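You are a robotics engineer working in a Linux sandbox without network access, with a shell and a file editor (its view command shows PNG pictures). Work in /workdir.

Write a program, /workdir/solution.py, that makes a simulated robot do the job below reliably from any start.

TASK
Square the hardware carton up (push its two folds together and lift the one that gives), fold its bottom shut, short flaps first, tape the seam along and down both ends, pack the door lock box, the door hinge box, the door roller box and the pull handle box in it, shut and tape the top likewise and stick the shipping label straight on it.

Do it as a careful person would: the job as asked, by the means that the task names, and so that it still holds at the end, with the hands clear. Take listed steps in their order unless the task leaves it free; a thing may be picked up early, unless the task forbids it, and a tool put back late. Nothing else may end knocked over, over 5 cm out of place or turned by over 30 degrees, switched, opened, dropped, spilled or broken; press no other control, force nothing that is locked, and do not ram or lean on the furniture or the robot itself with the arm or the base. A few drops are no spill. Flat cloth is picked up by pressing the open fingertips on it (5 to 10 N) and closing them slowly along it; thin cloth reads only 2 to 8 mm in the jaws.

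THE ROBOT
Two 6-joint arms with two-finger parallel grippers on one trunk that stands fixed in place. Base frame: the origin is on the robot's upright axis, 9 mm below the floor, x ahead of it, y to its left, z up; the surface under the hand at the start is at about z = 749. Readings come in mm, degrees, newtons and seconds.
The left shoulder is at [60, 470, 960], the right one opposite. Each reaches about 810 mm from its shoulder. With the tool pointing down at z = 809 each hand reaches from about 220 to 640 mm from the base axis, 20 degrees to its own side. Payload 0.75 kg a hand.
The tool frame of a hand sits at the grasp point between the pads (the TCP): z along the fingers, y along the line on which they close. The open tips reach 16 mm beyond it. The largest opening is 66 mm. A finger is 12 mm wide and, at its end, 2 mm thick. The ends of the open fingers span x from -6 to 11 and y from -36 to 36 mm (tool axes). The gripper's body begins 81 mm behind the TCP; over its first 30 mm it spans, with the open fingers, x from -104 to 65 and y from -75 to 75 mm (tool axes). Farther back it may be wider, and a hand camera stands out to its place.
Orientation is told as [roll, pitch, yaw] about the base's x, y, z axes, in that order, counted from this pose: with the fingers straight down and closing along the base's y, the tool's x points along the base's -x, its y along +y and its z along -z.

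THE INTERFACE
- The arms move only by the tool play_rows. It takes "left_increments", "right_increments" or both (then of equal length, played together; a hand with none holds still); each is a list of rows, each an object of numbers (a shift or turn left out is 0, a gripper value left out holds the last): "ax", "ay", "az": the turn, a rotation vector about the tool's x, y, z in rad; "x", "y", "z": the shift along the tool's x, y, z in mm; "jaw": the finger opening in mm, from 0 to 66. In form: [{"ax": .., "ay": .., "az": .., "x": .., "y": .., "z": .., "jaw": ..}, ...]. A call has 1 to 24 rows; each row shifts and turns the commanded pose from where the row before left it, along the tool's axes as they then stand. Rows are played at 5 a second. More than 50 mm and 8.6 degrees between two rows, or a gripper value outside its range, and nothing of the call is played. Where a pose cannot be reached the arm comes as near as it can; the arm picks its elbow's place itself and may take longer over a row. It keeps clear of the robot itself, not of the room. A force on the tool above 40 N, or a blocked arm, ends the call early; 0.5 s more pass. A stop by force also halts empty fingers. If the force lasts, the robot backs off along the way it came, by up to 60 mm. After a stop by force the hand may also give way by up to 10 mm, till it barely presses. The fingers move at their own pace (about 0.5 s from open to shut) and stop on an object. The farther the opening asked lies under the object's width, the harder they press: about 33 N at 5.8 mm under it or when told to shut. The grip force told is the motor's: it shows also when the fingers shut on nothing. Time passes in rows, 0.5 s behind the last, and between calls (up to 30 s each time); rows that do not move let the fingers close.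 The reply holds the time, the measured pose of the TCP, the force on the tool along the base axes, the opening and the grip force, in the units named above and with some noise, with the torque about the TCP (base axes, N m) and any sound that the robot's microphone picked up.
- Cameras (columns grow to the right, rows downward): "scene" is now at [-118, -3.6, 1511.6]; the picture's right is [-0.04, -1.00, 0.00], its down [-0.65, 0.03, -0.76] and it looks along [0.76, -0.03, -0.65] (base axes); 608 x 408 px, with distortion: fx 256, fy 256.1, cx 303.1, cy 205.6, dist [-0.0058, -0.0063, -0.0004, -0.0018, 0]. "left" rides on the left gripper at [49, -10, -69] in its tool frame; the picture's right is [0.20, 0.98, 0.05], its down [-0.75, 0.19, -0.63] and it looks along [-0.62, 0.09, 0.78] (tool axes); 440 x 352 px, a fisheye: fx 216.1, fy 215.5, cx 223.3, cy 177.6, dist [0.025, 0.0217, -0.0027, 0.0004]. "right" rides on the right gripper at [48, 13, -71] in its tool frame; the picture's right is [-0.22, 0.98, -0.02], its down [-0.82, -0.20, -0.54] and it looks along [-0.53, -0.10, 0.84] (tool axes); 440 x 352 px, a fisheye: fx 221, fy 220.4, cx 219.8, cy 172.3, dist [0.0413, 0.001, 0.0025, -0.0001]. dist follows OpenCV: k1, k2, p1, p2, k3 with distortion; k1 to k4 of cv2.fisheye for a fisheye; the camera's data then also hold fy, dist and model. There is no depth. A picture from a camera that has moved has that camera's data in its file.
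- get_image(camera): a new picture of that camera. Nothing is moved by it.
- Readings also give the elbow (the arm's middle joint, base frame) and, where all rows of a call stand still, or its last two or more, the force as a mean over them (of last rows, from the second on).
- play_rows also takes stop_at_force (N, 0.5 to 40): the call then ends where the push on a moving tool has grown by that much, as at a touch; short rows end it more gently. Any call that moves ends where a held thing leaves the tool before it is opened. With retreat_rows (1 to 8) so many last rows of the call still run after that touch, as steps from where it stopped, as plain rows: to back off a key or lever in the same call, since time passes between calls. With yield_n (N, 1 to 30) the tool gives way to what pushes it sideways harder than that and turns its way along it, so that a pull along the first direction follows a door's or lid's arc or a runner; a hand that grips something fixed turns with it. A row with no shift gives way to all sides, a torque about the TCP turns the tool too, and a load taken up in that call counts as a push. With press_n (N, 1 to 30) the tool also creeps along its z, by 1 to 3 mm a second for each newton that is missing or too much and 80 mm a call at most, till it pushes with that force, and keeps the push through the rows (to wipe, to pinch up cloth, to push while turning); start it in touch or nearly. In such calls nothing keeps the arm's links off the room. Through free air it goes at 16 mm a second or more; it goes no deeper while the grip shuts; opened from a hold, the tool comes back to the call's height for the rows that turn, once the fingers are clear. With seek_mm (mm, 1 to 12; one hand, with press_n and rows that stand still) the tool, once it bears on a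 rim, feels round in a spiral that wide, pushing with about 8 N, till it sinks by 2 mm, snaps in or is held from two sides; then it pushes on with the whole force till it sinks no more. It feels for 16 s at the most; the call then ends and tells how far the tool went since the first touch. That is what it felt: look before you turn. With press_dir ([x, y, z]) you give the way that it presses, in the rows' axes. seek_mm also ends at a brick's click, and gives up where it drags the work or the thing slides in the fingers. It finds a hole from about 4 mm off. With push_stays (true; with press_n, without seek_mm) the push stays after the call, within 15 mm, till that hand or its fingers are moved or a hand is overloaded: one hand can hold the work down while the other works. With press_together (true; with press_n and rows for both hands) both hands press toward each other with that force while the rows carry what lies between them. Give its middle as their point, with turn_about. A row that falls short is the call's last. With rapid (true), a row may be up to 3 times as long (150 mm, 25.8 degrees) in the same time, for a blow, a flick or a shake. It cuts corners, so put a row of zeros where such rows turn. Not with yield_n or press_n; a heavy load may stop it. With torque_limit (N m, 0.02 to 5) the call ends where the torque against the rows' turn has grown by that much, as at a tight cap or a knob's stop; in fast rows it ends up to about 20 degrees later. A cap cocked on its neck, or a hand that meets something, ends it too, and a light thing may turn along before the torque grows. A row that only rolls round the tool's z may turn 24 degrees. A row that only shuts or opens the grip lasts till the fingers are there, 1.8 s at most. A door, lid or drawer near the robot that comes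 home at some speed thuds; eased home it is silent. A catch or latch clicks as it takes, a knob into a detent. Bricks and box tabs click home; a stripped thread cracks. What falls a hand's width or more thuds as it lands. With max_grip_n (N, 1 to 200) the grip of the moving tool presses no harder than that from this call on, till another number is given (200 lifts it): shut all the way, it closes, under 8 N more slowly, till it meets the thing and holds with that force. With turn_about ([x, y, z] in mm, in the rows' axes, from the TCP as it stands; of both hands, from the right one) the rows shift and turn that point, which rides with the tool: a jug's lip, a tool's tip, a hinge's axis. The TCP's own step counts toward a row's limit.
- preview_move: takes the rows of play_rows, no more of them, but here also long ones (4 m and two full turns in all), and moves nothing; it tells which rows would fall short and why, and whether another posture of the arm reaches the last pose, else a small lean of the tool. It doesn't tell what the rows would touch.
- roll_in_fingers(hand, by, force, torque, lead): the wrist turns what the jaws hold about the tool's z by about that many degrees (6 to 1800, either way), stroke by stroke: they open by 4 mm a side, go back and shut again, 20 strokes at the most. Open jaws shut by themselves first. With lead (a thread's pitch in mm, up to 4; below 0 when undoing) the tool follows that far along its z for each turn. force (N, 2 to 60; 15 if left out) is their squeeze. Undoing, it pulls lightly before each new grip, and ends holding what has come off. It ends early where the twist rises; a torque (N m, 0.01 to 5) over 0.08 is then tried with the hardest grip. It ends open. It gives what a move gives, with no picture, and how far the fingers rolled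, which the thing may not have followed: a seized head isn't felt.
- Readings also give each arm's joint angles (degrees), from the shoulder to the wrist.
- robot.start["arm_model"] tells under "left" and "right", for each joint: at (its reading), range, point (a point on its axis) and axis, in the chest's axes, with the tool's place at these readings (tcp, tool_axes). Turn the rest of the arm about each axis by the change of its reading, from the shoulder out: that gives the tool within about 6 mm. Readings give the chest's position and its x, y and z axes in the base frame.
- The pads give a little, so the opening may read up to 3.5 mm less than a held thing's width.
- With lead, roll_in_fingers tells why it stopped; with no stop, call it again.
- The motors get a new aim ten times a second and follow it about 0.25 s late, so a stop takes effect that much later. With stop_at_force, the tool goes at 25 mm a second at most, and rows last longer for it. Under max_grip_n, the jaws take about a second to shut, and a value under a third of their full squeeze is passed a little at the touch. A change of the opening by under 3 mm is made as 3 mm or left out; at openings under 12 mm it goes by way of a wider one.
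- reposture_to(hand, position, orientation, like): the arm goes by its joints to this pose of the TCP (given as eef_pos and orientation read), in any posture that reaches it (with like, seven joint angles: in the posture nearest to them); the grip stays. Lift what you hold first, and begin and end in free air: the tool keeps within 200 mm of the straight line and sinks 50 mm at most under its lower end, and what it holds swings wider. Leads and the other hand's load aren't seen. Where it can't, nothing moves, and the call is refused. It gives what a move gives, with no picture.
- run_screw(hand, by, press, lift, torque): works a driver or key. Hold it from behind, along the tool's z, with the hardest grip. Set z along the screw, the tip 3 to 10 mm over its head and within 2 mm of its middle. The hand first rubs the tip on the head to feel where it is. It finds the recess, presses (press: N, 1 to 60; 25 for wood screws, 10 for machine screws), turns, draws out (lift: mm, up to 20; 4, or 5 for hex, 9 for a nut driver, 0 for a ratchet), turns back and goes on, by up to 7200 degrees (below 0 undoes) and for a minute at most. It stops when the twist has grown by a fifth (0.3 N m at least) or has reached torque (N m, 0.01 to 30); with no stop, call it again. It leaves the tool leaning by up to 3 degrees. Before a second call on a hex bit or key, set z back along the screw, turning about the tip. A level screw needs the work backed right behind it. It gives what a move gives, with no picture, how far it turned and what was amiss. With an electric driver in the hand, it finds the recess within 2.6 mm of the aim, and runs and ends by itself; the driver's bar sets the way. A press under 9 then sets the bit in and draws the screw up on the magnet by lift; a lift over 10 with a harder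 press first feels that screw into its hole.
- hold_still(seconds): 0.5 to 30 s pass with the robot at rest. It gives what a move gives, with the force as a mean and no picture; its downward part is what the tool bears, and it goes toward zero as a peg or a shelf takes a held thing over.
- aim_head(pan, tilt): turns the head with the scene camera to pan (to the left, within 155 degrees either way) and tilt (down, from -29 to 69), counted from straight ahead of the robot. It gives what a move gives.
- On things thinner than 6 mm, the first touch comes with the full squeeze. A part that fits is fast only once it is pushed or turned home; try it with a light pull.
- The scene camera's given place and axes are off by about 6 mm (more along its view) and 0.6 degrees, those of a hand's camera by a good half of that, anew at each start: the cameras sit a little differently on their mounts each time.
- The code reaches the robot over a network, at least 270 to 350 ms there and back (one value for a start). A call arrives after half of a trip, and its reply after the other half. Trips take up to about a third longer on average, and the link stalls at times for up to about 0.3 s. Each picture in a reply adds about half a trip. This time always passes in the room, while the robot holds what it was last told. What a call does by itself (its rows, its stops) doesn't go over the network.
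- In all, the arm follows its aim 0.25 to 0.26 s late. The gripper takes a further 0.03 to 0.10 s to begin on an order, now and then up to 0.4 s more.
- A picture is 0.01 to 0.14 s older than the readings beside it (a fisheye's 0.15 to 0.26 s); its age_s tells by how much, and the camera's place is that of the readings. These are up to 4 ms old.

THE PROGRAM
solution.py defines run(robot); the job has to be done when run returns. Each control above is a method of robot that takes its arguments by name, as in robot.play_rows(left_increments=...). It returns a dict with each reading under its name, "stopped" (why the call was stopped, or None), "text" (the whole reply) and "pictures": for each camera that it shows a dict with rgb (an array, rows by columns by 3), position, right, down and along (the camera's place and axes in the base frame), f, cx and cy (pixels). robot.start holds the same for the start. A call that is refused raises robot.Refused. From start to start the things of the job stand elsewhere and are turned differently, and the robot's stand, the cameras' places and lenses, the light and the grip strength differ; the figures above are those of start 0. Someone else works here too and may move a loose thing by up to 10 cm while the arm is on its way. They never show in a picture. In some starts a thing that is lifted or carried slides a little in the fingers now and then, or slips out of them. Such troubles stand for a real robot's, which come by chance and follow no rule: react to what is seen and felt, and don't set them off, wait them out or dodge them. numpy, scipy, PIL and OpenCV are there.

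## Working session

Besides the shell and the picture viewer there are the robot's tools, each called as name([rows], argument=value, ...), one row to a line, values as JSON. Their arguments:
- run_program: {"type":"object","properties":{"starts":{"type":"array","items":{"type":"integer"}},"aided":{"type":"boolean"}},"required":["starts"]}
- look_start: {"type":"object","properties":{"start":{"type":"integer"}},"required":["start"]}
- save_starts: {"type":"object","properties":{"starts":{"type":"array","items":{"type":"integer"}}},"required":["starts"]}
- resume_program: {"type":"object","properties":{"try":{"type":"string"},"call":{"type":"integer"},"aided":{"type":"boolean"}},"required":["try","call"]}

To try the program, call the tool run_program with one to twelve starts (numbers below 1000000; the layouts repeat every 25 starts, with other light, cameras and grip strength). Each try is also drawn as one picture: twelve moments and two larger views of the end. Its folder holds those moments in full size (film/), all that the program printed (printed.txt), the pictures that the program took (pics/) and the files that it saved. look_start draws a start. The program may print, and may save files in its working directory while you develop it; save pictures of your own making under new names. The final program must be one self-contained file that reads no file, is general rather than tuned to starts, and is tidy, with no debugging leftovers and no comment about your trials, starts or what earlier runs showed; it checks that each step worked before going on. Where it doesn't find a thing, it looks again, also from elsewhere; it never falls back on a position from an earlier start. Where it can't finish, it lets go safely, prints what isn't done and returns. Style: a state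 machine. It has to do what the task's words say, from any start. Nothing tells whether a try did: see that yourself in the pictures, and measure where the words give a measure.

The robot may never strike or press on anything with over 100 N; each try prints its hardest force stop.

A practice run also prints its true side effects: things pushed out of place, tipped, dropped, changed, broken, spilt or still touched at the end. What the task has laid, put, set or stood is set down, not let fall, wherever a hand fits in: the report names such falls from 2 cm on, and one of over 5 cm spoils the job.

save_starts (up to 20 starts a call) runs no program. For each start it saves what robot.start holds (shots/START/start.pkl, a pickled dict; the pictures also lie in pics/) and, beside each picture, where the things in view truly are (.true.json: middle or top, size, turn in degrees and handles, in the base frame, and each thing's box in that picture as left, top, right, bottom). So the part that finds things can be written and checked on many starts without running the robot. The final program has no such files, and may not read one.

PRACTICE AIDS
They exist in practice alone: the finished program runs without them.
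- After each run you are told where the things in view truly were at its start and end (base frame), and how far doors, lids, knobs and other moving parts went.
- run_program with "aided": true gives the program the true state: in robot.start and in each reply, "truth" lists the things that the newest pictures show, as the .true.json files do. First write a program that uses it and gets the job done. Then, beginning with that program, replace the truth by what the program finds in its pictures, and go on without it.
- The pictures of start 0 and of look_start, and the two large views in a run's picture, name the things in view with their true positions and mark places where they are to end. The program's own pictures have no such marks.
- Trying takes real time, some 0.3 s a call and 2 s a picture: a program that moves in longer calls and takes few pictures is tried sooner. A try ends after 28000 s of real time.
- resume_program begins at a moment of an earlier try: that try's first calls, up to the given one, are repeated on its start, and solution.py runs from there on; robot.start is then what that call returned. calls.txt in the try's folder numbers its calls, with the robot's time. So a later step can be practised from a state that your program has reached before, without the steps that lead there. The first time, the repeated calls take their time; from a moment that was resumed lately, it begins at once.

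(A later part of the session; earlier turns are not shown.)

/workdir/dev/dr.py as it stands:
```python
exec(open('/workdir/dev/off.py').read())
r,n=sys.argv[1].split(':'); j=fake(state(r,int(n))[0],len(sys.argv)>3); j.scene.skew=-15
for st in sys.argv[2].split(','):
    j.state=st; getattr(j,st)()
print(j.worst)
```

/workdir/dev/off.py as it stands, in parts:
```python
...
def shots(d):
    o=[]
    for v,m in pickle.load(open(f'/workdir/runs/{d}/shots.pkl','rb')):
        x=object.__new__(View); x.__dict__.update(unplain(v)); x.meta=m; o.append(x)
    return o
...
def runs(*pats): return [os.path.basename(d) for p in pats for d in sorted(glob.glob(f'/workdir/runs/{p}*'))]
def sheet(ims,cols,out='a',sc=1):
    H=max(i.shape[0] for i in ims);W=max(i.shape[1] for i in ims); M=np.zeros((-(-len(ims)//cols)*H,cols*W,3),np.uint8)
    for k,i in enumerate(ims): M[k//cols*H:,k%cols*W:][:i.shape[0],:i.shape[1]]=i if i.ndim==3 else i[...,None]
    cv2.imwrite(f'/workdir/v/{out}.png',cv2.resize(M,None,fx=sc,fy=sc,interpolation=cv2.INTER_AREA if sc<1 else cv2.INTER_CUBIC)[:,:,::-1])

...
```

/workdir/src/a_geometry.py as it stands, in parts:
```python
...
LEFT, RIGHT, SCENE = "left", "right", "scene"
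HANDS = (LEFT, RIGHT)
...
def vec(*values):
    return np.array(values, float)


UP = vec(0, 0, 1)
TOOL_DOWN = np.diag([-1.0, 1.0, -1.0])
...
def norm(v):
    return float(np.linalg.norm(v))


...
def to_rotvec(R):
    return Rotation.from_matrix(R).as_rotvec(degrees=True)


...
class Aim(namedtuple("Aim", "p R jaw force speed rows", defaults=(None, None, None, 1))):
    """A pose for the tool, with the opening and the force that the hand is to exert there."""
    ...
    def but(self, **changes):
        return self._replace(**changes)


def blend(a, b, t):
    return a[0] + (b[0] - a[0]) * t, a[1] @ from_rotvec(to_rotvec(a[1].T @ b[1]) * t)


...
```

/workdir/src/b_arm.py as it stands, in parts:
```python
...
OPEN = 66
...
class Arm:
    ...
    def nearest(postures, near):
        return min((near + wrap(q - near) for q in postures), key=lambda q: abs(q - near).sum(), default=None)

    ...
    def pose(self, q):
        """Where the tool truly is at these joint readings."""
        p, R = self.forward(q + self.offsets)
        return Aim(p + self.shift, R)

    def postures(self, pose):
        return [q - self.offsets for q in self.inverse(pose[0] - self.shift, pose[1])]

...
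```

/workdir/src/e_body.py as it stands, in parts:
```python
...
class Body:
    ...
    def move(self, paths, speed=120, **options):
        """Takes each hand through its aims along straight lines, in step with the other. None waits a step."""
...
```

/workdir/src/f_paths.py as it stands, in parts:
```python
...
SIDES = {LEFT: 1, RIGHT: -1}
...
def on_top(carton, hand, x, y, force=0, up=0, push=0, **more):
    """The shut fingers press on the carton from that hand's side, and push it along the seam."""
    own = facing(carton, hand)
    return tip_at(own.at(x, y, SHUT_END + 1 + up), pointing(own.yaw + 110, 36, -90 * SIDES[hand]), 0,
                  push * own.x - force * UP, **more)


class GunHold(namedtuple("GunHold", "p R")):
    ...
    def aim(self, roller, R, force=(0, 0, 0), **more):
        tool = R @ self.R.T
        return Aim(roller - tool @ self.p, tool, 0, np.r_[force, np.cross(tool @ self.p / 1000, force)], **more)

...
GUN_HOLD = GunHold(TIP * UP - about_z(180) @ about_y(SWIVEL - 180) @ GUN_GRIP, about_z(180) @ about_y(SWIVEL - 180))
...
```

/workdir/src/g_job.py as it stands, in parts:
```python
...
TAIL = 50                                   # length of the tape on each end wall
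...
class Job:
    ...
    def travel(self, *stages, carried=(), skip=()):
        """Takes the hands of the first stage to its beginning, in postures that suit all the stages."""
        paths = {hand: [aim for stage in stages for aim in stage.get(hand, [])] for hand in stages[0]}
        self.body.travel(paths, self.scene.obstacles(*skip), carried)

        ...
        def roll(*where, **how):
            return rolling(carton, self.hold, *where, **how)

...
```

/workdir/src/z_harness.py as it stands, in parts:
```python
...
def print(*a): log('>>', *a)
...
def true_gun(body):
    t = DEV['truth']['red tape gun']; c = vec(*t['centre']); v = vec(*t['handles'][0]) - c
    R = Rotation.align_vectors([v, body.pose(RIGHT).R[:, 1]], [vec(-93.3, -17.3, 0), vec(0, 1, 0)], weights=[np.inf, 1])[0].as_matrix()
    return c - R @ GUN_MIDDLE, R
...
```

resume_program(try="059_start5", call=76, aided=true)

```text
start 5: the program ran to its end; ended at 183 s after 17 calls; force stops 1, the hardest at 40 N; side effects: hp carton left bottom is still touched; hp carton right bottom is still touched; hp carton front bottom is still touched; picture: runs/066_start5/film.png
truly, at the start (base frame, mm): door lock box middle [633.0, 101.0, 768.0], turned -165.0 degrees; hardware carton inside top [397.0, 149.0, 828.0], turned -115.0 degrees; door hinge box middle [649.0, 233.0, 765.0], turned -65.0 degrees; door roller box middle [395.0, 355.0, 769.0], turned 97.0 degrees; pull handle box middle [326.0, 415.0, 764.0], turned 83.0 degrees; shipping label middle [549.0, -227.0, 825.0], turned -107.0 degrees; hardware carton back wall middle [373.0, -6.0, 761.0], turned to 178.0 degrees (shut 90.0, open 0.0); hardware carton back top flap middle [454.0, -43.0, 761.0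], turned to 0.0 degrees (shut 90.0, open 0.0); hardware carton back bottom flap middle [293.0, 32.0, 761.0], turned to 0.0 degrees (shut 90.0, open 0.0); hardware carton left bottom flap middle [373.0, 193.0, 758.0], turned to 0.0 degrees (shut 90.0, open 0.0); hardware carton front bottom flap middle [357.0, 168.0, 752.0], turned to 0.0 degrees (shut 90.0, open 0.0); hardware carton left wall middle [450.0, 157.0, 758.0], turned to 2.0 degrees (shut 90.0, open 0.0); hardware carton front top flap middle [517.0, 92.0, 752.0], turned to 0.0 degrees (shut 90.0, open 0.0); hardware carton left top flap middle [527.0, 121.0, 758.0], turned to 0.0 degrees (shut 90.0, open 0.0); label feeder middle [574.0, -235.0, 787.0], turned -107.0 degrees; red tape gun middle [476.0, -419.0, 779.0], turned -27.0 degrees
truly, at the end (base frame, mm): hardware carton middle [334.0, -18.0, 878.0], turned -4.0 degrees; hardware carton inside top [339.0, 60.0, 921.0], turned -4.0 degrees; door hinge box middle [507.0, 357.0, 765.0], turned 0.0 degrees; door roller box middle [395.0, 355.0, 769.0], turned 97.0 degrees; shipping label middle [549.0, -227.0, 825.0], turned -107.0 degrees; hardware carton left bottom flap middle [289.0, 40.0, 960.0], turned to -18.6 degrees (shut 90.0, open 0.0); hardware carton right bottom flap middle [505.0, 15.0, 962.0], turned to 5.0 degrees (shut 90.0, open 0.0); hardware carton back bottom flap middle [467.0, 60.0, 965.0], turned to -2.9 degrees (shut 90.0, open 0.0); hardware carton left wall middle [295.0, 28.0, 877.0], turned to 31.5 degrees (shut 90.0, open 0.0); hardware carton front bottom flap middle [333.0, -36.0, 962.0], turned to -32.5 degrees (shut 90.0, open 0.0); hardware carton right wall middle [507.0, 10.0, 878.0], turned to 31.5 degrees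 (shut 90.0, open 0.0); hardware carton back wall middle [467.0, 56.0, 876.0], turned to 148.5 degrees (shut 90.0, open 0.0); hardware carton left top flap middle [295.0, 26.0, 792.0], turned to -1.5 degrees (shut 90.0, open 0.0); hardware carton right top flap middle [507.0, 7.0, 793.0], turned to -1.5 degrees (shut 90.0, open 0.0); hardware carton front top flap middle [334.0, -19.0, 789.0], turned to 1.3 degrees (shut 90.0, open 0.0); hardware carton back top flap middle [467.0, 51.0, 788.0], turned to 3.7 degrees (shut 90.0, open 0.0)
truly, parts that move: hardware carton back wall turns from 90 (shut) to 0 (open) degrees: 178 at the start, 45 to 178 on the way, 148.5 at the end; hardware carton back top flap turns from 90 (shut) to 0 (open) degrees: 0 at the start, 0 to 3.7 on the way, 3.7 at the end; hardware carton back bottom flap turns from 90 (shut) to 0 (open) degrees: 0 at the start, -3.5 to 1.4 on the way, -2.9 at the end; hardware carton left bottom flap turns from 90 (shut) to 0 (open) degrees: 0 at the start, -18.8 to 4.5 on the way, -18.6 at the end; hardware carton front bottom flap turns from 90 (shut) to 0 (open) degrees: 0 at the start, -32.5 to 0.1 on the way, -32.5 at the end; hardware carton left wall turns from 90 (shut) to 0 (open) degrees: 2 at the start, 2 to 135 on the way, 31.5 at the end; hardware carton front top flap turns from 90 (shut) to 0 (open) degrees: 0 at the start, 0 to 1.4 on the way, 1.3 at the end; hardware carton left top flap turns from 90 (shut) to 0 (open) degrees: 0 at the start, -1.5 to 0 on the way, -1.5 at the end
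```

```bash
cd /workdir && ./lg 066 '#' 220
```

```text
--- 066_start5
 #77 |l 354,203,1002 |r 379,-50,1001 C 482,91,829 y-120 w90 (slr0)
 #81 |l 382,207,905
 #82 |l 401,140,905 g2.6 C 481,87,829 y-120 w87
 #83 |l 431,57,988 e1,0,-4 g2.3 C 375,23,887 y-39 w62 up0,-57,4 bb=-3 lb=3 rb=2
 #84 |l 433,57,975 e2,1,2 g2.3 C 375,19,878 y-38 w62 lb=5
 #85 |l 397,84,1042 C 375,18,876 y-38 w62 rb=2
 == true_up @85 t=164
 #86 |l 289,140,1077 |r 289,-146,1052 C 373,18,876 y-40 w67
 #87 |l 291,136,1052 |r 289,-146,1052 C 374,18,876 y-40 w67 (slr3)
 == fold_short_flaps @90 t=170
 #91 |l 287,90,1029 |r 464,-56,1028 e2,-2,0
 #92 |l 328,54,946 e5,-6,46 g7.0 |r 435,-18,945 e3,-3,45 STOP stopped in row 23 (left hand): the force on the tool passed its limit at 40 N (the readings are from after the C 400,21,877 y-4 w31 bb=-3 fb=-32 lb=-19 rb=6
 t_flaps / 549, in move / 529, in play / ol passed its limit at 40 N (the readings are from after the stop); the commanded pose is now the measured one
 == end t=180 cpu=1
```

```bash
cd /workdir && ./ed g <<'E'
    def watch(self, point, hands=HANDS, **options):
=>
    def rest(self, *hands):
        self.travel({hand: [Aim(vec(340, 440 * SIDES[hand], 1000), TOOL_DOWN)] for hand in hands})

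    def watch(self, point, hands=HANDS, **options):
====
        self.travel({LEFT: take + carry})
=>
        self.rest(RIGHT)
        self.travel({LEFT: take + carry})
====
[roll(edge, TAIL, 90, 25, away=35), roll(edge, -50, 90, 25, away=45)]
=>
[roll(edge, TAIL, 90, 16, away=35), roll(edge, -30, 90, 5, away=40)]
====
for slant in (20, 32, 45)
=>
for slant in (10, 20, 32)
E
./mk resume=059_start5:76 extra=truth away until=turn_over && python3 dev/dr.py 059_start5:76 stand_up,fold_short_flaps,fold_long_flaps,take_gun,tape,put_gun_back
```

```text
{'stand_up': [8, 25, 29], 'fold_short_flaps': [14, 7, 116], 'fold_long_flaps': [39, 17, 147], 'take_gun': [19, 9, 83], 'tape': [6, 8, 146], 'put_gun_back': [8, 9, 83]}
```

```bash
cd /workdir && ./ed e <<'E'
            legs = {hand: (self.arms[hand].pose(tracks[hand][-1][0]), aim) for hand, aim in zip(paths, aims) if aim}
...
(goal - wrench) * t, b.jaw))
=>
            legs = {hand: aim for hand, aim in zip(paths, aims) if aim}
            count = max(self.arms[hand].rows_needed(tracks[hand][-1][0], aim, speed) for hand, aim in legs.items())
            for hand, track in tracks.items():
                if hand not in legs:
                    track += track[-1:] * count
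                    continue
                (q, wrench, _), aim = track[-1], legs[hand]
                goal = np.zeros(6) if aim.force is None else np.r_[aim.force, 0, 0, 0][:6]
                track += zip(self.arms[hand].line(q, aim, count), np.linspace(wrench, goal, count + 1)[1:], [aim.jaw] * count)
====
class Setback(Exception):
    """A step did not go as planned."""


class Body:
=>
class Body:
E
./ed b <<'E'
    def statics(self, q):
=>
    def line(self, q, aim, count):
        """So many postures that take the tool straight from q to the aim."""
        start, way = self.pose(q), [q]
        for i in range(count):
            way.append(self.nearest(self.postures(blend(start, aim, (i + 1) / count)), way[-1]))
            if way[-1] is None:
                raise Setback(f"the {self.name} hand cannot reach {np.round(aim.p)}")
        return way[1:]

    def rows_needed(self, q, aim, speed):
        start = self.pose(q)
        return math.ceil(max(aim.rows, 5 * norm(aim.p - start.p) / (aim.speed or speed), norm(to_rotvec(start.R.T @ aim.R)) / 7.2,
                             4 * abs(np.diff([q, *self.line(q, aim, 4)], axis=0)).max() / 12) - 0.01)

    def statics(self, q):
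====
def hand_points(pose, jaw=OPEN):
=>
class Setback(Exception):
    """A step did not go as planned."""


def hand_points(pose, jaw=OPEN):
E
./mk resume=059_start5:76 extra=truth away until=turn_over && python3 dev/dr.py 059_start5:76 stand_up,fold_short_flaps,fold_long_flaps,take_gun,tape,put_gun_back
```

```text
{'stand_up': [8, 11, 29], 'fold_short_flaps': [14, 7, 116], 'fold_long_flaps': [39, 10, 147], 'take_gun': [19, 9, 83], 'tape': [6, 8, 146], 'put_gun_back': [8, 9, 83]}
```

resume_program(try="059_start5", call=76, aided=true)

```text
start 5: the program ran to its end; ended at 262 s after 48 calls; force stops 0; side effects: hp carton front bottom is still touched; hp gun is still touched; hp carton back bottom is still touched; picture: runs/067_start5/film.png
truly, at the start (base frame, mm): door lock box middle [633.0, 101.0, 768.0], turned -165.0 degrees; hardware carton inside top [397.0, 149.0, 828.0], turned -115.0 degrees; door hinge box middle [649.0, 233.0, 765.0], turned -65.0 degrees; door roller box middle [395.0, 355.0, 769.0], turned 97.0 degrees; pull handle box middle [326.0, 415.0, 764.0], turned 83.0 degrees; shipping label middle [549.0, -227.0, 825.0], turned -107.0 degrees; hardware carton back wall middle [373.0, -6.0, 761.0], turned to 178.0 degrees (shut 90.0, open 0.0); hardware carton back top flap middle [454.0, -43.0, 761.0], turned to 0.0 degrees (shut 90.0, open 0.0); hardware carton back bottom flap middle [293.0, 32.0, 761.0], turned to 0.0 degrees (shut 90.0, open 0.0); hardware carton left bottom flap middle [373.0, 193.0, 758.0], turned to 0.0 degrees (shut 90.0, open 0.0); hardware carton front bottom flap middle [357.0, 168.0, 752.0], turned to 0.0 degrees (shut 90.0, open 0.0); hardware carton left wall middle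 [450.0, 157.0, 758.0], turned to 2.0 degrees (shut 90.0, open 0.0); hardware carton front top flap middle [517.0, 92.0, 752.0], turned to 0.0 degrees (shut 90.0, open 0.0); hardware carton left top flap middle [527.0, 121.0, 758.0], turned to 0.0 degrees (shut 90.0, open 0.0); label feeder middle [574.0, -235.0, 787.0], turned -107.0 degrees; red tape gun middle [476.0, -419.0, 779.0], turned -27.0 degrees
truly, at the end (base frame, mm): hardware carton middle [335.0, -66.0, 876.0], turned -37.0 degrees; door lock box middle [508.0, 466.0, 768.0], turned -178.0 degrees; door hinge box middle [507.0, 357.0, 765.0], turned 0.0 degrees; hardware carton front bottom flap middle [358.0, -36.0, 927.0], turned to 90.3 degrees (shut 90.0, open 0.0); hardware carton left bottom flap middle [328.0, 33.0, 923.0], turned to 90.0 degrees (shut 90.0, open 0.0); hardware carton back bottom flap middle [410.0, 22.0, 928.0], turned to 88.5 degrees (shut 90.0, open 0.0); red tape gun middle [500.0, -90.0, 1128.0], turned -32.0 degrees; hardware carton right bottom flap middle [439.0, -48.0, 923.0], turned to 90.2 degrees (shut 90.0, open 0.0); hardware carton left wall middle [299.0, 58.0, 876.0], turned to 87.5 degrees (shut 90.0, open 0.0); hardware carton back wall middle [433.0, 52.0, 876.0], turned to 92.5 degrees (shut 90.0, open 0.0); hardware carton right wall middle [469.0, -72.0, 876.0], turned to 87.5 degrees (shut 90.0, open 0.0); leaflet middle [807.0, -36.0, 883.0], turned -90.0 degrees
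truly, parts that move: hardware carton back wall turns from 90 (shut) to 0 (open) degrees: 178 at the start, 89.5 to 178 on the way, 92.5 at the end; hardware carton back top flap turns from 90 (shut) to 0 (open) degrees: 0 at the start, 0 to 2.8 on the way, 2.8 at the end; hardware carton back bottom flap turns from 90 (shut) to 0 (open) degrees: 0 at the start, -0.2 to 88.5 on the way, 88.5 at the end; hardware carton left bottom flap turns from 90 (shut) to 0 (open) degrees: 0 at the start, 0 to 141.1 on the way, 90 at the end; hardware carton front bottom flap turns from 90 (shut) to 0 (open) degrees: 0 at the start, 0 to 90.4 on the way, 90.3 at the end; hardware carton left wall turns from 90 (shut) to 0 (open) degrees: 2 at the start, 2 to 90.5 on the way, 87.5 at the end; hardware carton front top flap turns from 90 (shut) to 0 (open) degrees: 0 at the start, 0 to 3.1 on the way, 3.1 at the end; hardware carton left top flap turns from 90 (shut) to 0 (open) degrees: 0 at the start, 0 to 0 on the way, 0 at the end
```

```bash
cd /workdir && ./lg 067 '#' 220
```

```text
--- 067_start5
 #77 |l 354,203,1002 |r 379,-50,1001 C 482,91,829 y-120 w90 (slr0)
 #81 |r 339,-440,985
 #82 |l 349,182,906
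 #83 |l 404,136,905 g2.3 C 483,91,829 y-120 w90
 #84 |l 437,33,1042 f-8,12,-6 g2.3 C 418,33,924 y-82 w89 up0,-49,28
 #85 |l 433,56,969 f11,-12,4 g2.3 C 385,0,877 y-38 w87
 #86 |l 425,65,1057 e1,3,0 f-12,13,-8 C 384,0,876 y-38 w87
 == true_up @86 t=169
 #87 |l 289,136,1054 |r 287,-146,1053 C 385,0,876 y-38 w87 (slr3)
 == fold_short_flaps @90 t=171
 #91 |l 295,70,1031 |r 478,-70,1028 e2,-2,0 C 384,0,876 y-38 w87
 #92 |l 324,47,891 e-7,5,-8 |r 451,-39,895 e6,-7,-5 C 384,-2,876 y-38 w89 lb=141 rb=136
 #94 |l 336,38,918 e0,1,-3 |r 453,-49,1039 e1,1,-4 f14,9,3 C 386,-3,876 y-38 w88 lb=101 rb=82
 == fold_long_flaps @94 t=193
 #95 |r 288,-139,1053 (sr6)
 #98 |r 353,-103,1024
 #99 |r 397,-21,985 C 387,-2,876 y-38 w88 fb=43 lb=101 rb=84
 #100 |l 282,81,1041 |r 414,-6,926 e3,-1,-1 f-4,-5,10 C 387,-4,876 y-38 w88 fb=90 lb=90 rb=90 bt=3
 #101 |r 389,-40,928 f-2,-2,12 C 384,-7,876 y-37 w87 fb=90 lb=90 rb=90 ft=3
 #102 |l 289,138,1053 (sl8)
 #105 |l 416,95,1028
 #106 |l 372,9,983 e-3,-3,0 C 384,-7,876 y-37 w87 bb=46 fb=90 lb=90 rb=90 ft=3
 #107 |l 357,-8,930 e-2,-2,4 f-9,9,14 C 384,-7,876 y-37 w87 bb=89 fb=90 lb=90 rb=90 ft=3
 #108 |l 357,-9,930 e-2,-3,3 f-7,6,16 |r 372,-94,998
 #109 |r 287,-148,1053 (sr10)
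 == take_gun @111 t=233
 #112 |r 429,-414,876 C 384,-7,876 y-37 w88 bb=89 fb=90 lb=90 rb=90 ft=3 (sr12)
 #115 |r 429,-415,855
 #116 |r 428,-416,764 e-1,-1,-2 g21.8 G158,-116,0 a90 z779
 #117 |r 498,-450,908 e-1,0,-4 f-13,0,-4 g22.1 G126,-116,110 a48 z792
 #118 |r 498,-450,908 e-1,0,-3 g21.6 G127,-116,109 a48 z793
 #119 |r 500,-449,948 e1,1,-3 g21.6 G127,-114,111 a48 z832
 == tape @119 t=254
 #120 |r 483,-62,1161 e0,4,-3 g21.6 G126,-113,111 a48 z1054 (slr14)
 550, in <genexpr> / 281, in rows_needed / 275, in line / <run_path>.Setback: the right hand cannot reach [ 482. -84. 1179.]
 == end t=258 cpu=1
```

```bash
cd /workdir && sed -i 's/align_vectors(\[v, body.pose(RIGHT).R\[:, 1\]\]/align_vectors([v, -body.pose(RIGHT).R[:, 1]]/' src/z_harness.py && python3 - <<'E'
exec(open('/workdir/dev/off.py').read()); print(GUN_HOLD.p)
E
./mk resume=067_start5:119 extra=truth away until=turn_over
```

```text
[150.1  33.  125. ]
```

resume_program(try="067_start5", call=119, aided=true)

```text
start 5: the program ran to its end; ended at 328 s after 40 calls; force stops 0; side effects: none; picture: runs/068_start5/film.png
truly, at the start (base frame, mm): door lock box middle [633.0, 101.0, 768.0], turned -165.0 degrees; hardware carton inside top [397.0, 149.0, 828.0], turned -115.0 degrees; door hinge box middle [649.0, 233.0, 765.0], turned -65.0 degrees; door roller box middle [395.0, 355.0, 769.0], turned 97.0 degrees; pull handle box middle [326.0, 415.0, 764.0], turned 83.0 degrees; shipping label middle [549.0, -227.0, 825.0], turned -107.0 degrees; hardware carton back wall middle [373.0, -6.0, 761.0], turned to 178.0 degrees (shut 90.0, open 0.0); hardware carton back top flap middle [454.0, -43.0, 761.0], turned to 0.0 degrees (shut 90.0, open 0.0); hardware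 carton back bottom flap middle [293.0, 32.0, 761.0], turned to 0.0 degrees (shut 90.0, open 0.0); hardware carton left bottom flap middle [373.0, 193.0, 758.0], turned to 0.0 degrees (shut 90.0, open 0.0); hardware carton front bottom flap middle [357.0, 168.0, 752.0], turned to 0.0 degrees (shut 90.0, open 0.0); hardware carton left wall middle [450.0, 157.0, 758.0], turned to 2.0 degrees (shut 90.0, open 0.0); hardware carton front top flap middle [517.0, 92.0, 752.0], turned to 0.0 degrees (shut 90.0, open 0.0); hardware carton left top flap middle [527.0, 121.0, 758.0], turned to 0.0 degrees (shut 90.0, open 0.0); label feeder middle [574.0, -235.0, 787.0], turned -107.0 degrees; red tape gun middle [476.0, -419.0, 779.0], turned -27.0 degrees
truly, at the end (base frame, mm): hardware carton middle [262.0, -8.0, 876.0], turned -38.0 degrees; door lock box middle [508.0, 466.0, 768.0], turned -178.0 degrees; hardware carton inside top [309.0, 52.0, 921.0], turned -38.0 degrees; door hinge box middle [507.0, 357.0, 765.0], turned 0.0 degrees; door roller box middle [395.0, 355.0, 769.0], turned 97.0 degrees; shipping label middle [549.0, -227.0, 825.0], turned -107.0 degrees; hardware carton left bottom flap middle [257.0, 92.0, 923.0], turned to 90.1 degrees (shut 90.0, open 0.0); hardware carton back bottom flap middle [338.0, 79.0, 927.0], turned to 90.3 degrees (shut 90.0, open 0.0); hardware carton front bottom flap middle [285.0, 22.0, 927.0], turned to 90.2 degrees (shut 90.0, open 0.0); hardware carton left wall middle [228.0, 117.0, 876.0], turned to 87.8 degrees (shut 90.0, open 0.0); hardware carton back wall middle [361.0, 109.0, 876.0], turned to 92.2 degrees (shut 90.0, open 0.0); hardware carton right bottom flap middle [366.0, 8.0, 923.0], turned to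 90.0 degrees (shut 90.0, open 0.0); hardware carton right wall middle [395.0, -16.0, 876.0], turned to 87.8 degrees (shut 90.0, open 0.0); hardware carton left top flap middle [228.0, 117.0, 792.0], turned to 0.0 degrees (shut 90.0, open 0.0); hardware carton back top flap middle [361.0, 109.0, 788.0], turned to -0.0 degrees (shut 90.0, open 0.0); hardware carton front top flap middle [262.0, -7.0, 788.0], turned to 1.6 degrees (shut 90.0, open 0.0)
truly, parts that move: hardware carton back wall turns from 90 (shut) to 0 (open) degrees: 178 at the start, 89.5 to 178 on the way, 92.2 at the end; hardware carton back top flap turns from 90 (shut) to 0 (open) degrees: 0 at the start, -0.1 to 2.8 on the way, -0 at the end; hardware carton back bottom flap turns from 90 (shut) to 0 (open) degrees: 0 at the start, -0.2 to 90.3 on the way, 90.3 at the end; hardware carton left bottom flap turns from 90 (shut) to 0 (open) degrees: 0 at the start, 0 to 141.1 on the way, 90.1 at the end; hardware carton front bottom flap turns from 90 (shut) to 0 (open) degrees: 0 at the start, 0 to 90.4 on the way, 90.2 at the end; hardware carton left wall turns from 90 (shut) to 0 (open) degrees: 2 at the start, 2 to 90.5 on the way, 87.8 at the end; hardware carton front top flap turns from 90 (shut) to 0 (open) degrees: 0 at the start, 0 to 3.2 on the way, 1.6 at the end; hardware carton left top flap turns from 90 (shut) to 0 (open) degrees: 0 at the start, 0 to 0 on the way, 0 at the end
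```

```bash
cd /workdir && ./lg 068 '#' 220
```

```text
--- 068_start5
 #120 |r 483,-62,1161 e0,4,-3 g21.6 C 384,-7,876 y-37 w88 bb=89 fb=90 lb=90 rb=90 ft=3 G145,34,128 a48 R144,9,101 (slr0)
 #124 |r 513,-86,1065 e3,0,1 g21.6 G146,36,128 a48 R145,5,2 (slr3)
 #128 |l 358,-9,930 e-2,-4,3 f-6,5,15 |r 497,-71,1059 e-2,6,-4 f13,3,-4 g22.1 G149,26,127 a49 R121,2,-4
 #129 |r 486,-62,1108 e-3,8,-6 f7,-2,-10 g22.1 <<heard: rip, rip>> G147,26,130 a48 R120,6,44
 #130 |l 358,-10,930 e-2,-4,3 f-4,4,16 |r 437,-33,1111 e26,-22,-12 f1,-13,-6 g22.9 <<heard: rip>> G147,17,132 a47 R115,-9,57
 #131 |l 419,37,931 f2,-1,16 <<heard: snap>> C 313,49,878 y-39 w88 bb=89 fb=90 lb=90 rb=90 G143,34,135 a46 R144,-3,44 (slr6)
 #135 |r 266,101,1094 f0,-15,-5 g22.6 <<heard: rip, rip>> C 311,50,876 y-38 w88 bb=90 fb=90 lb=90 rb=90 G146,17,135 a46 R46,4,65
 #136 |r 217,138,1085 f3,-22,-7 g21.8 G147,27,133 a47 R-7,1,64
 #137 |l 418,37,930 f3,-1,16 |r 234,136,1078 e28,-10,4 f0,-17,-4 g21.6 G148,28,132 a47 R18,1,66
 #138 |r 238,134,1054 e32,-11,29 f-2,16,11 g23.9 <<heard: rip, rip>> G150,6,131 a48 R42,7,65 (slr9)
 #142 |r 257,120,1071 e34,-13,32 f-2,14,12 g24.2 <<heard: rip>> C 312,50,876 y-38 w88 bb=90 fb=90 lb=90 ft=2 G151,2,129 a49 R50,7,66
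 #143 |r 274,105,1087 e32,-14,36 f-1,7,12 g24.4 G151,0,129 a49 R57,10,66
 #144 |r 293,90,1102 e32,-14,43 f-2,7,16 g24.7 G152,-1,128 a49 R59,12,64
 #145 |r 312,74,1115 e30,-16,51 f-2,6,18 g25.2 G153,-3,128 a50 R61,16,65
 #146 |r 280,93,1142 g21.6 <<heard: rip>> G157,38,113 a54 R-69,-17,81
 #147 |l 426,49,987 C 312,51,876 y-38 w88 bb=90 fb=90 lb=90 ft=2 G156,37,115 a53 R-69,-14,80
 == put_gun_back @147 t=302
 #148 |r 505,-452,985 e2,-3,-3 f17,0,-2 g21.6 <<heard: snap>> G155,35,119 a52 z855
 #149 |r 501,-453,950 e2,-3,-1 f13,0,-3 g21.6 G155,32,119 a52 z821
 #150 |r 501,-453,912 e2,-4,1 g21.6 C 311,51,876 y-38 w88 bb=90 fb=90 lb=90 G155,34,119 a52 z784
 #151 |r 430,-417,766 g22.1 G188,32,2 a90 z779
 #152 |r 431,-414,874 C 311,51,876 y-38 w88 bb=90 fb=90 lb=90 rb=90 (sr12)
 == check_tape @154 t=318
 #155 |l 287,136,1054 |r 287,-148,1052 (slr14)
 == turn_over @158 t=323
 == end t=323 cpu=1
```

```bash
cd /workdir && ./ed f <<'E'
slope, force=0, away=0, **more):
=>
slope, force=0, away=0, lift=0, **more):
====
R, -force * normal, **more)
=>
R,
                    lift * UP - force * normal, **more)
E
./ed g <<'E'
roll(-edge, 0, -90, 10, 4),
                     *(roll(-edge, 0, face, 15, 4, rows=2) for face in (-60, -30, 0)), roll(-55, 0, 0, 20, 7)]
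=>
roll(-edge, 0, -90, 10, 4, lift=5),
                     roll(-edge, -15, -90, 12, 3, lift=5), roll(6 - edge, -3, 0, 15, lift=3, rows=3),
                     roll(16 - edge, 0, 0, 15, rows=2), roll(22 - edge, 0, 0, 15, 5, rows=2), roll(-55, 0, 0, 20, 7)]
====
        body.move({RIGHT: first[4:5]}, 30)
        body.move({RIGHT: first[5:], LEFT: [None, pressing.but(force=-14 * UP)]}, 30)
=>
        for aim in first[4:8]:
            body.move({RIGHT: [aim]}, 30)
        body.move({RIGHT: first[8:], LEFT: [None, pressing.but(force=-14 * UP)]}, 30)
====
        body.move({RIGHT: rest[1:4], LEFT: [None, on_top(carton, LEFT, 0, -55, 14, push=2)]}, 30)
=>
        body.move({RIGHT: rest[1:3], LEFT: [None, on_top(carton, LEFT, 0, -55, 14, push=2)]}, 30)
        body.move({RIGHT: rest[3:4]}, 30)
E
./mk resume=067_start5:119 extra=truth away until=turn_over
```

```text
(no output)
```

resume_program(try="067_start5", call=119, aided=true)

```text
start 5: the program ran to its end; ended at 332 s after 44 calls; force stops 0; side effects: none; picture: runs/069_start5/film.png
truly, at the start (base frame, mm): door lock box middle [633.0, 101.0, 768.0], turned -165.0 degrees; hardware carton inside top [397.0, 149.0, 828.0], turned -115.0 degrees; door hinge box middle [649.0, 233.0, 765.0], turned -65.0 degrees; door roller box middle [395.0, 355.0, 769.0], turned 97.0 degrees; pull handle box middle [326.0, 415.0, 764.0], turned 83.0 degrees; shipping label middle [549.0, -227.0, 825.0], turned -107.0 degrees; hardware carton back wall middle [373.0, -6.0, 761.0], turned to 178.0 degrees (shut 90.0, open 0.0); hardware carton back top flap middle [454.0, -43.0, 761.0], turned to 0.0 degrees (shut 90.0, open 0.0); hardware carton back bottom flap middle [293.0, 32.0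, 761.0], turned to 0.0 degrees (shut 90.0, open 0.0); hardware carton left bottom flap middle [373.0, 193.0, 758.0], turned to 0.0 degrees (shut 90.0, open 0.0); hardware carton front bottom flap middle [357.0, 168.0, 752.0], turned to 0.0 degrees (shut 90.0, open 0.0); hardware carton left wall middle [450.0, 157.0, 758.0], turned to 2.0 degrees (shut 90.0, open 0.0); hardware carton front top flap middle [517.0, 92.0, 752.0], turned to 0.0 degrees (shut 90.0, open 0.0); hardware carton left top flap middle [527.0, 121.0, 758.0], turned to 0.0 degrees (shut 90.0, open 0.0); label feeder middle [574.0, -235.0, 787.0], turned -107.0 degrees; red tape gun middle [476.0, -419.0, 779.0], turned -27.0 degrees
truly, at the end (base frame, mm): hardware carton middle [336.0, -67.0, 876.0], turned -37.0 degrees; door lock box middle [508.0, 466.0, 768.0], turned -178.0 degrees; hardware carton inside top [382.0, -6.0, 921.0], turned -37.0 degrees; door hinge box middle [507.0, 357.0, 765.0], turned 0.0 degrees; door roller box middle [395.0, 355.0, 769.0], turned 97.0 degrees; pull handle box middle [326.0, 415.0, 764.0], turned 83.0 degrees; shipping label middle [549.0, -227.0, 825.0], turned -107.0 degrees; hardware carton left bottom flap middle [329.0, 33.0, 923.0], turned to 90.0 degrees (shut 90.0, open 0.0); hardware carton front bottom flap middle [359.0, -37.0, 927.0], turned to 90.3 degrees (shut 90.0, open 0.0); hardware carton left wall middle [299.0, 57.0, 876.0], turned to 87.6 degrees (shut 90.0, open 0.0); hardware carton back bottom flap middle [410.0, 21.0, 927.0], turned to 90.3 degrees (shut 90.0, open 0.0); hardware carton right bottom flap middle [440.0, -48.0, 923.0], turned to 90.0 degrees (shut 90.0, open 0.0); hardware carton back wall middle [433.0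, 52.0, 876.0], turned to 92.4 degrees (shut 90.0, open 0.0); hardware carton right wall middle [470.0, -72.0, 876.0], turned to 87.6 degrees (shut 90.0, open 0.0); hardware carton left top flap middle [299.0, 57.0, 792.0], turned to 0.0 degrees (shut 90.0, open 0.0); hardware carton front top flap middle [336.0, -66.0, 788.0], turned to 1.4 degrees (shut 90.0, open 0.0)
truly, parts that move: hardware carton back wall turns from 90 (shut) to 0 (open) degrees: 178 at the start, 92.4 to 178 on the way, 92.4 at the end; hardware carton back top flap turns from 90 (shut) to 0 (open) degrees: 0 at the start, 0 to 0.2 on the way, 0.1 at the end; hardware carton back bottom flap turns from 90 (shut) to 0 (open) degrees: 0 at the start, 0 to 90.3 on the way, 90.3 at the end; hardware carton left bottom flap turns from 90 (shut) to 0 (open) degrees: 0 at the start, 0 to 90.1 on the way, 90 at the end; hardware carton front bottom flap turns from 90 (shut) to 0 (open) degrees: 0 at the start, 0 to 90.3 on the way, 90.3 at the end; hardware carton left wall turns from 90 (shut) to 0 (open) degrees: 2 at the start, 2 to 87.6 on the way, 87.6 at the end; hardware carton front top flap turns from 90 (shut) to 0 (open) degrees: 0 at the start, 0 to 3.1 on the way, 1.4 at the end; hardware carton left top flap turns from 90 (shut) to 0 (open) degrees: 0 at the start, 0 to 0 on the way, 0 at the end
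```

```bash
cd /workdir && ./lg 069 '#128' 220
```

```text
--- 069_start5
 #128 |l 357,-9,930 e-2,-4,3 f-8,8,17 |r 497,-72,1059 e-3,6,-4 f11,2,-5 g22.1 G148,26,128 a48 R120,0,-4
 #129 |r 478,-52,1131 e-11,16,16 g22.1 <<heard: rip, rip>> G149,30,125 a49 R101,12,67
 #130 |r 470,-45,1141 e-14,19,12 g21.6 G151,34,124 a50 R92,10,77
 #131 |r 464,-44,1134 e3,4,4 f8,9,-1 g21.6 G150,36,123 a50 R102,4,72
 #132 |r 457,-40,1129 e3,2,3 f9,11,3 g21.6 G151,34,124 a50 R96,0,67
 #133 |l 358,-10,930 e-1,-4,3 f-8,4,16 |r 415,-14,1125 e4,-4,1 g21.6 <<heard: rip>> C 384,-7,876 y-37 w88 bb=90 fb=90 lb=90 rb=90 ft=3 G149,34,124 a50 R62,-6,65
 #134 |l 418,38,930 f1,2,16 C 384,-7,876 y-37 w88 bb=90 fb=90 lb=90 rb=90 G150,34,123 a50 R62,-8,65 (slr6)
 #138 |r 269,100,1099 e4,-2,3 f0,-16,-2 g21.6 <<heard: rip, rip, rip, rip>> C 384,-7,876 y-37 w88 bb=90 fb=90 lb=90 G151,32,123 a50 R-59,-5,64
 #139 |r 211,141,1084 e-5,1,-4 f1,-15,-6 g21.6 <<heard: rip>> G149,33,124 a49 R-115,-7,59
 #140 |l 418,37,930 f-1,3,16 |r 212,142,1082 e5,-3,1 g21.8 <<heard: rip>> G150,38,123 a50 R-115,-8,57
 #141 |r 211,145,1080 e5,-2,4 f-8,21,6 g22.1 G150,41,120 a51 R-116,-7,58
 #142 |r 219,141,1040 e13,-6,15 g23.1 <<heard: rip, snap>> C 384,-8,876 y-37 w88 bb=90 fb=90 lb=90 G151,55,113 a52 R-122,-14,7 (slr9)
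 #146 |r 232,130,1038 e9,-3,-2 f-5,24,0 g23.1 C 384,-8,876 y-37 w88 bb=90 fb=90 lb=90 ft=3 G150,55,114 a52 R-124,-14,-5
 #147 |r 246,117,1054 e5,-3,3 f-4,19,1 g23.1 G152,55,113 a53 R-128,-15,0
 #148 |r 264,103,1067 e3,-2,8 f-5,19,4 g23.1 G150,56,115 a52 R-134,-12,6
 #149 |r 284,90,1076 e3,0,13 f-4,15,5 g23.1 G152,58,111 a53 R-139,-11,13
 #150 |r 278,95,1138 e0,3,-6 g22.1 G149,43,125 a49 R-171,-2,75
 #151 |l 426,50,987 C 384,-7,876 y-37 w88 bb=90 fb=90 lb=90 G150,43,123 a50 R-172,-4,76
 == put_gun_back @151 t=306
 #152 |r 505,-452,987 f12,1,-2 g21.6 G143,33,136 a46 z843
 #153 |r 500,-452,950 e1,-2,-2 f14,0,-3 g21.6 G144,35,136 a46 z806
 #154 |r 500,-453,913 e1,-3,1 g21.6 G143,33,136 a46 z771
 #155 |r 429,-417,766 g22.1 G190,32,1 a90 z779
 #156 |r 430,-414,875 (sr12)
 == check_tape @158 t=322
 #159 |l 289,136,1052 |r 287,-147,1052 C 384,-8,876 y-37 w88 bb=90 fb=90 lb=90 rb=90 (slr14)
 == turn_over @162 t=327
 == end t=327 cpu=1
```

```bash
cd /workdir && cat > sv <<'E'
#!/usr/bin/env python3
"""sv RUN i,j,k [cols] [scale]  - sheet of shots"""
exec(open('/workdir/dev/off.py').read())
V=shots(runs(sys.argv[1])[0]); a=sys.argv
sheet([V[i].rgb if V[i].camera!=SCENE else V[i].rgb[28:380,84:524] for i in map(int,a[2].split(','))],int(a[3]) if len(a)>3 else 3,sc=float(a[4]) if len(a)>4 else 1)
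E
chmod +x sv; ./sv 069 7,9,10,14,15,16
```

```text
(no output)
```

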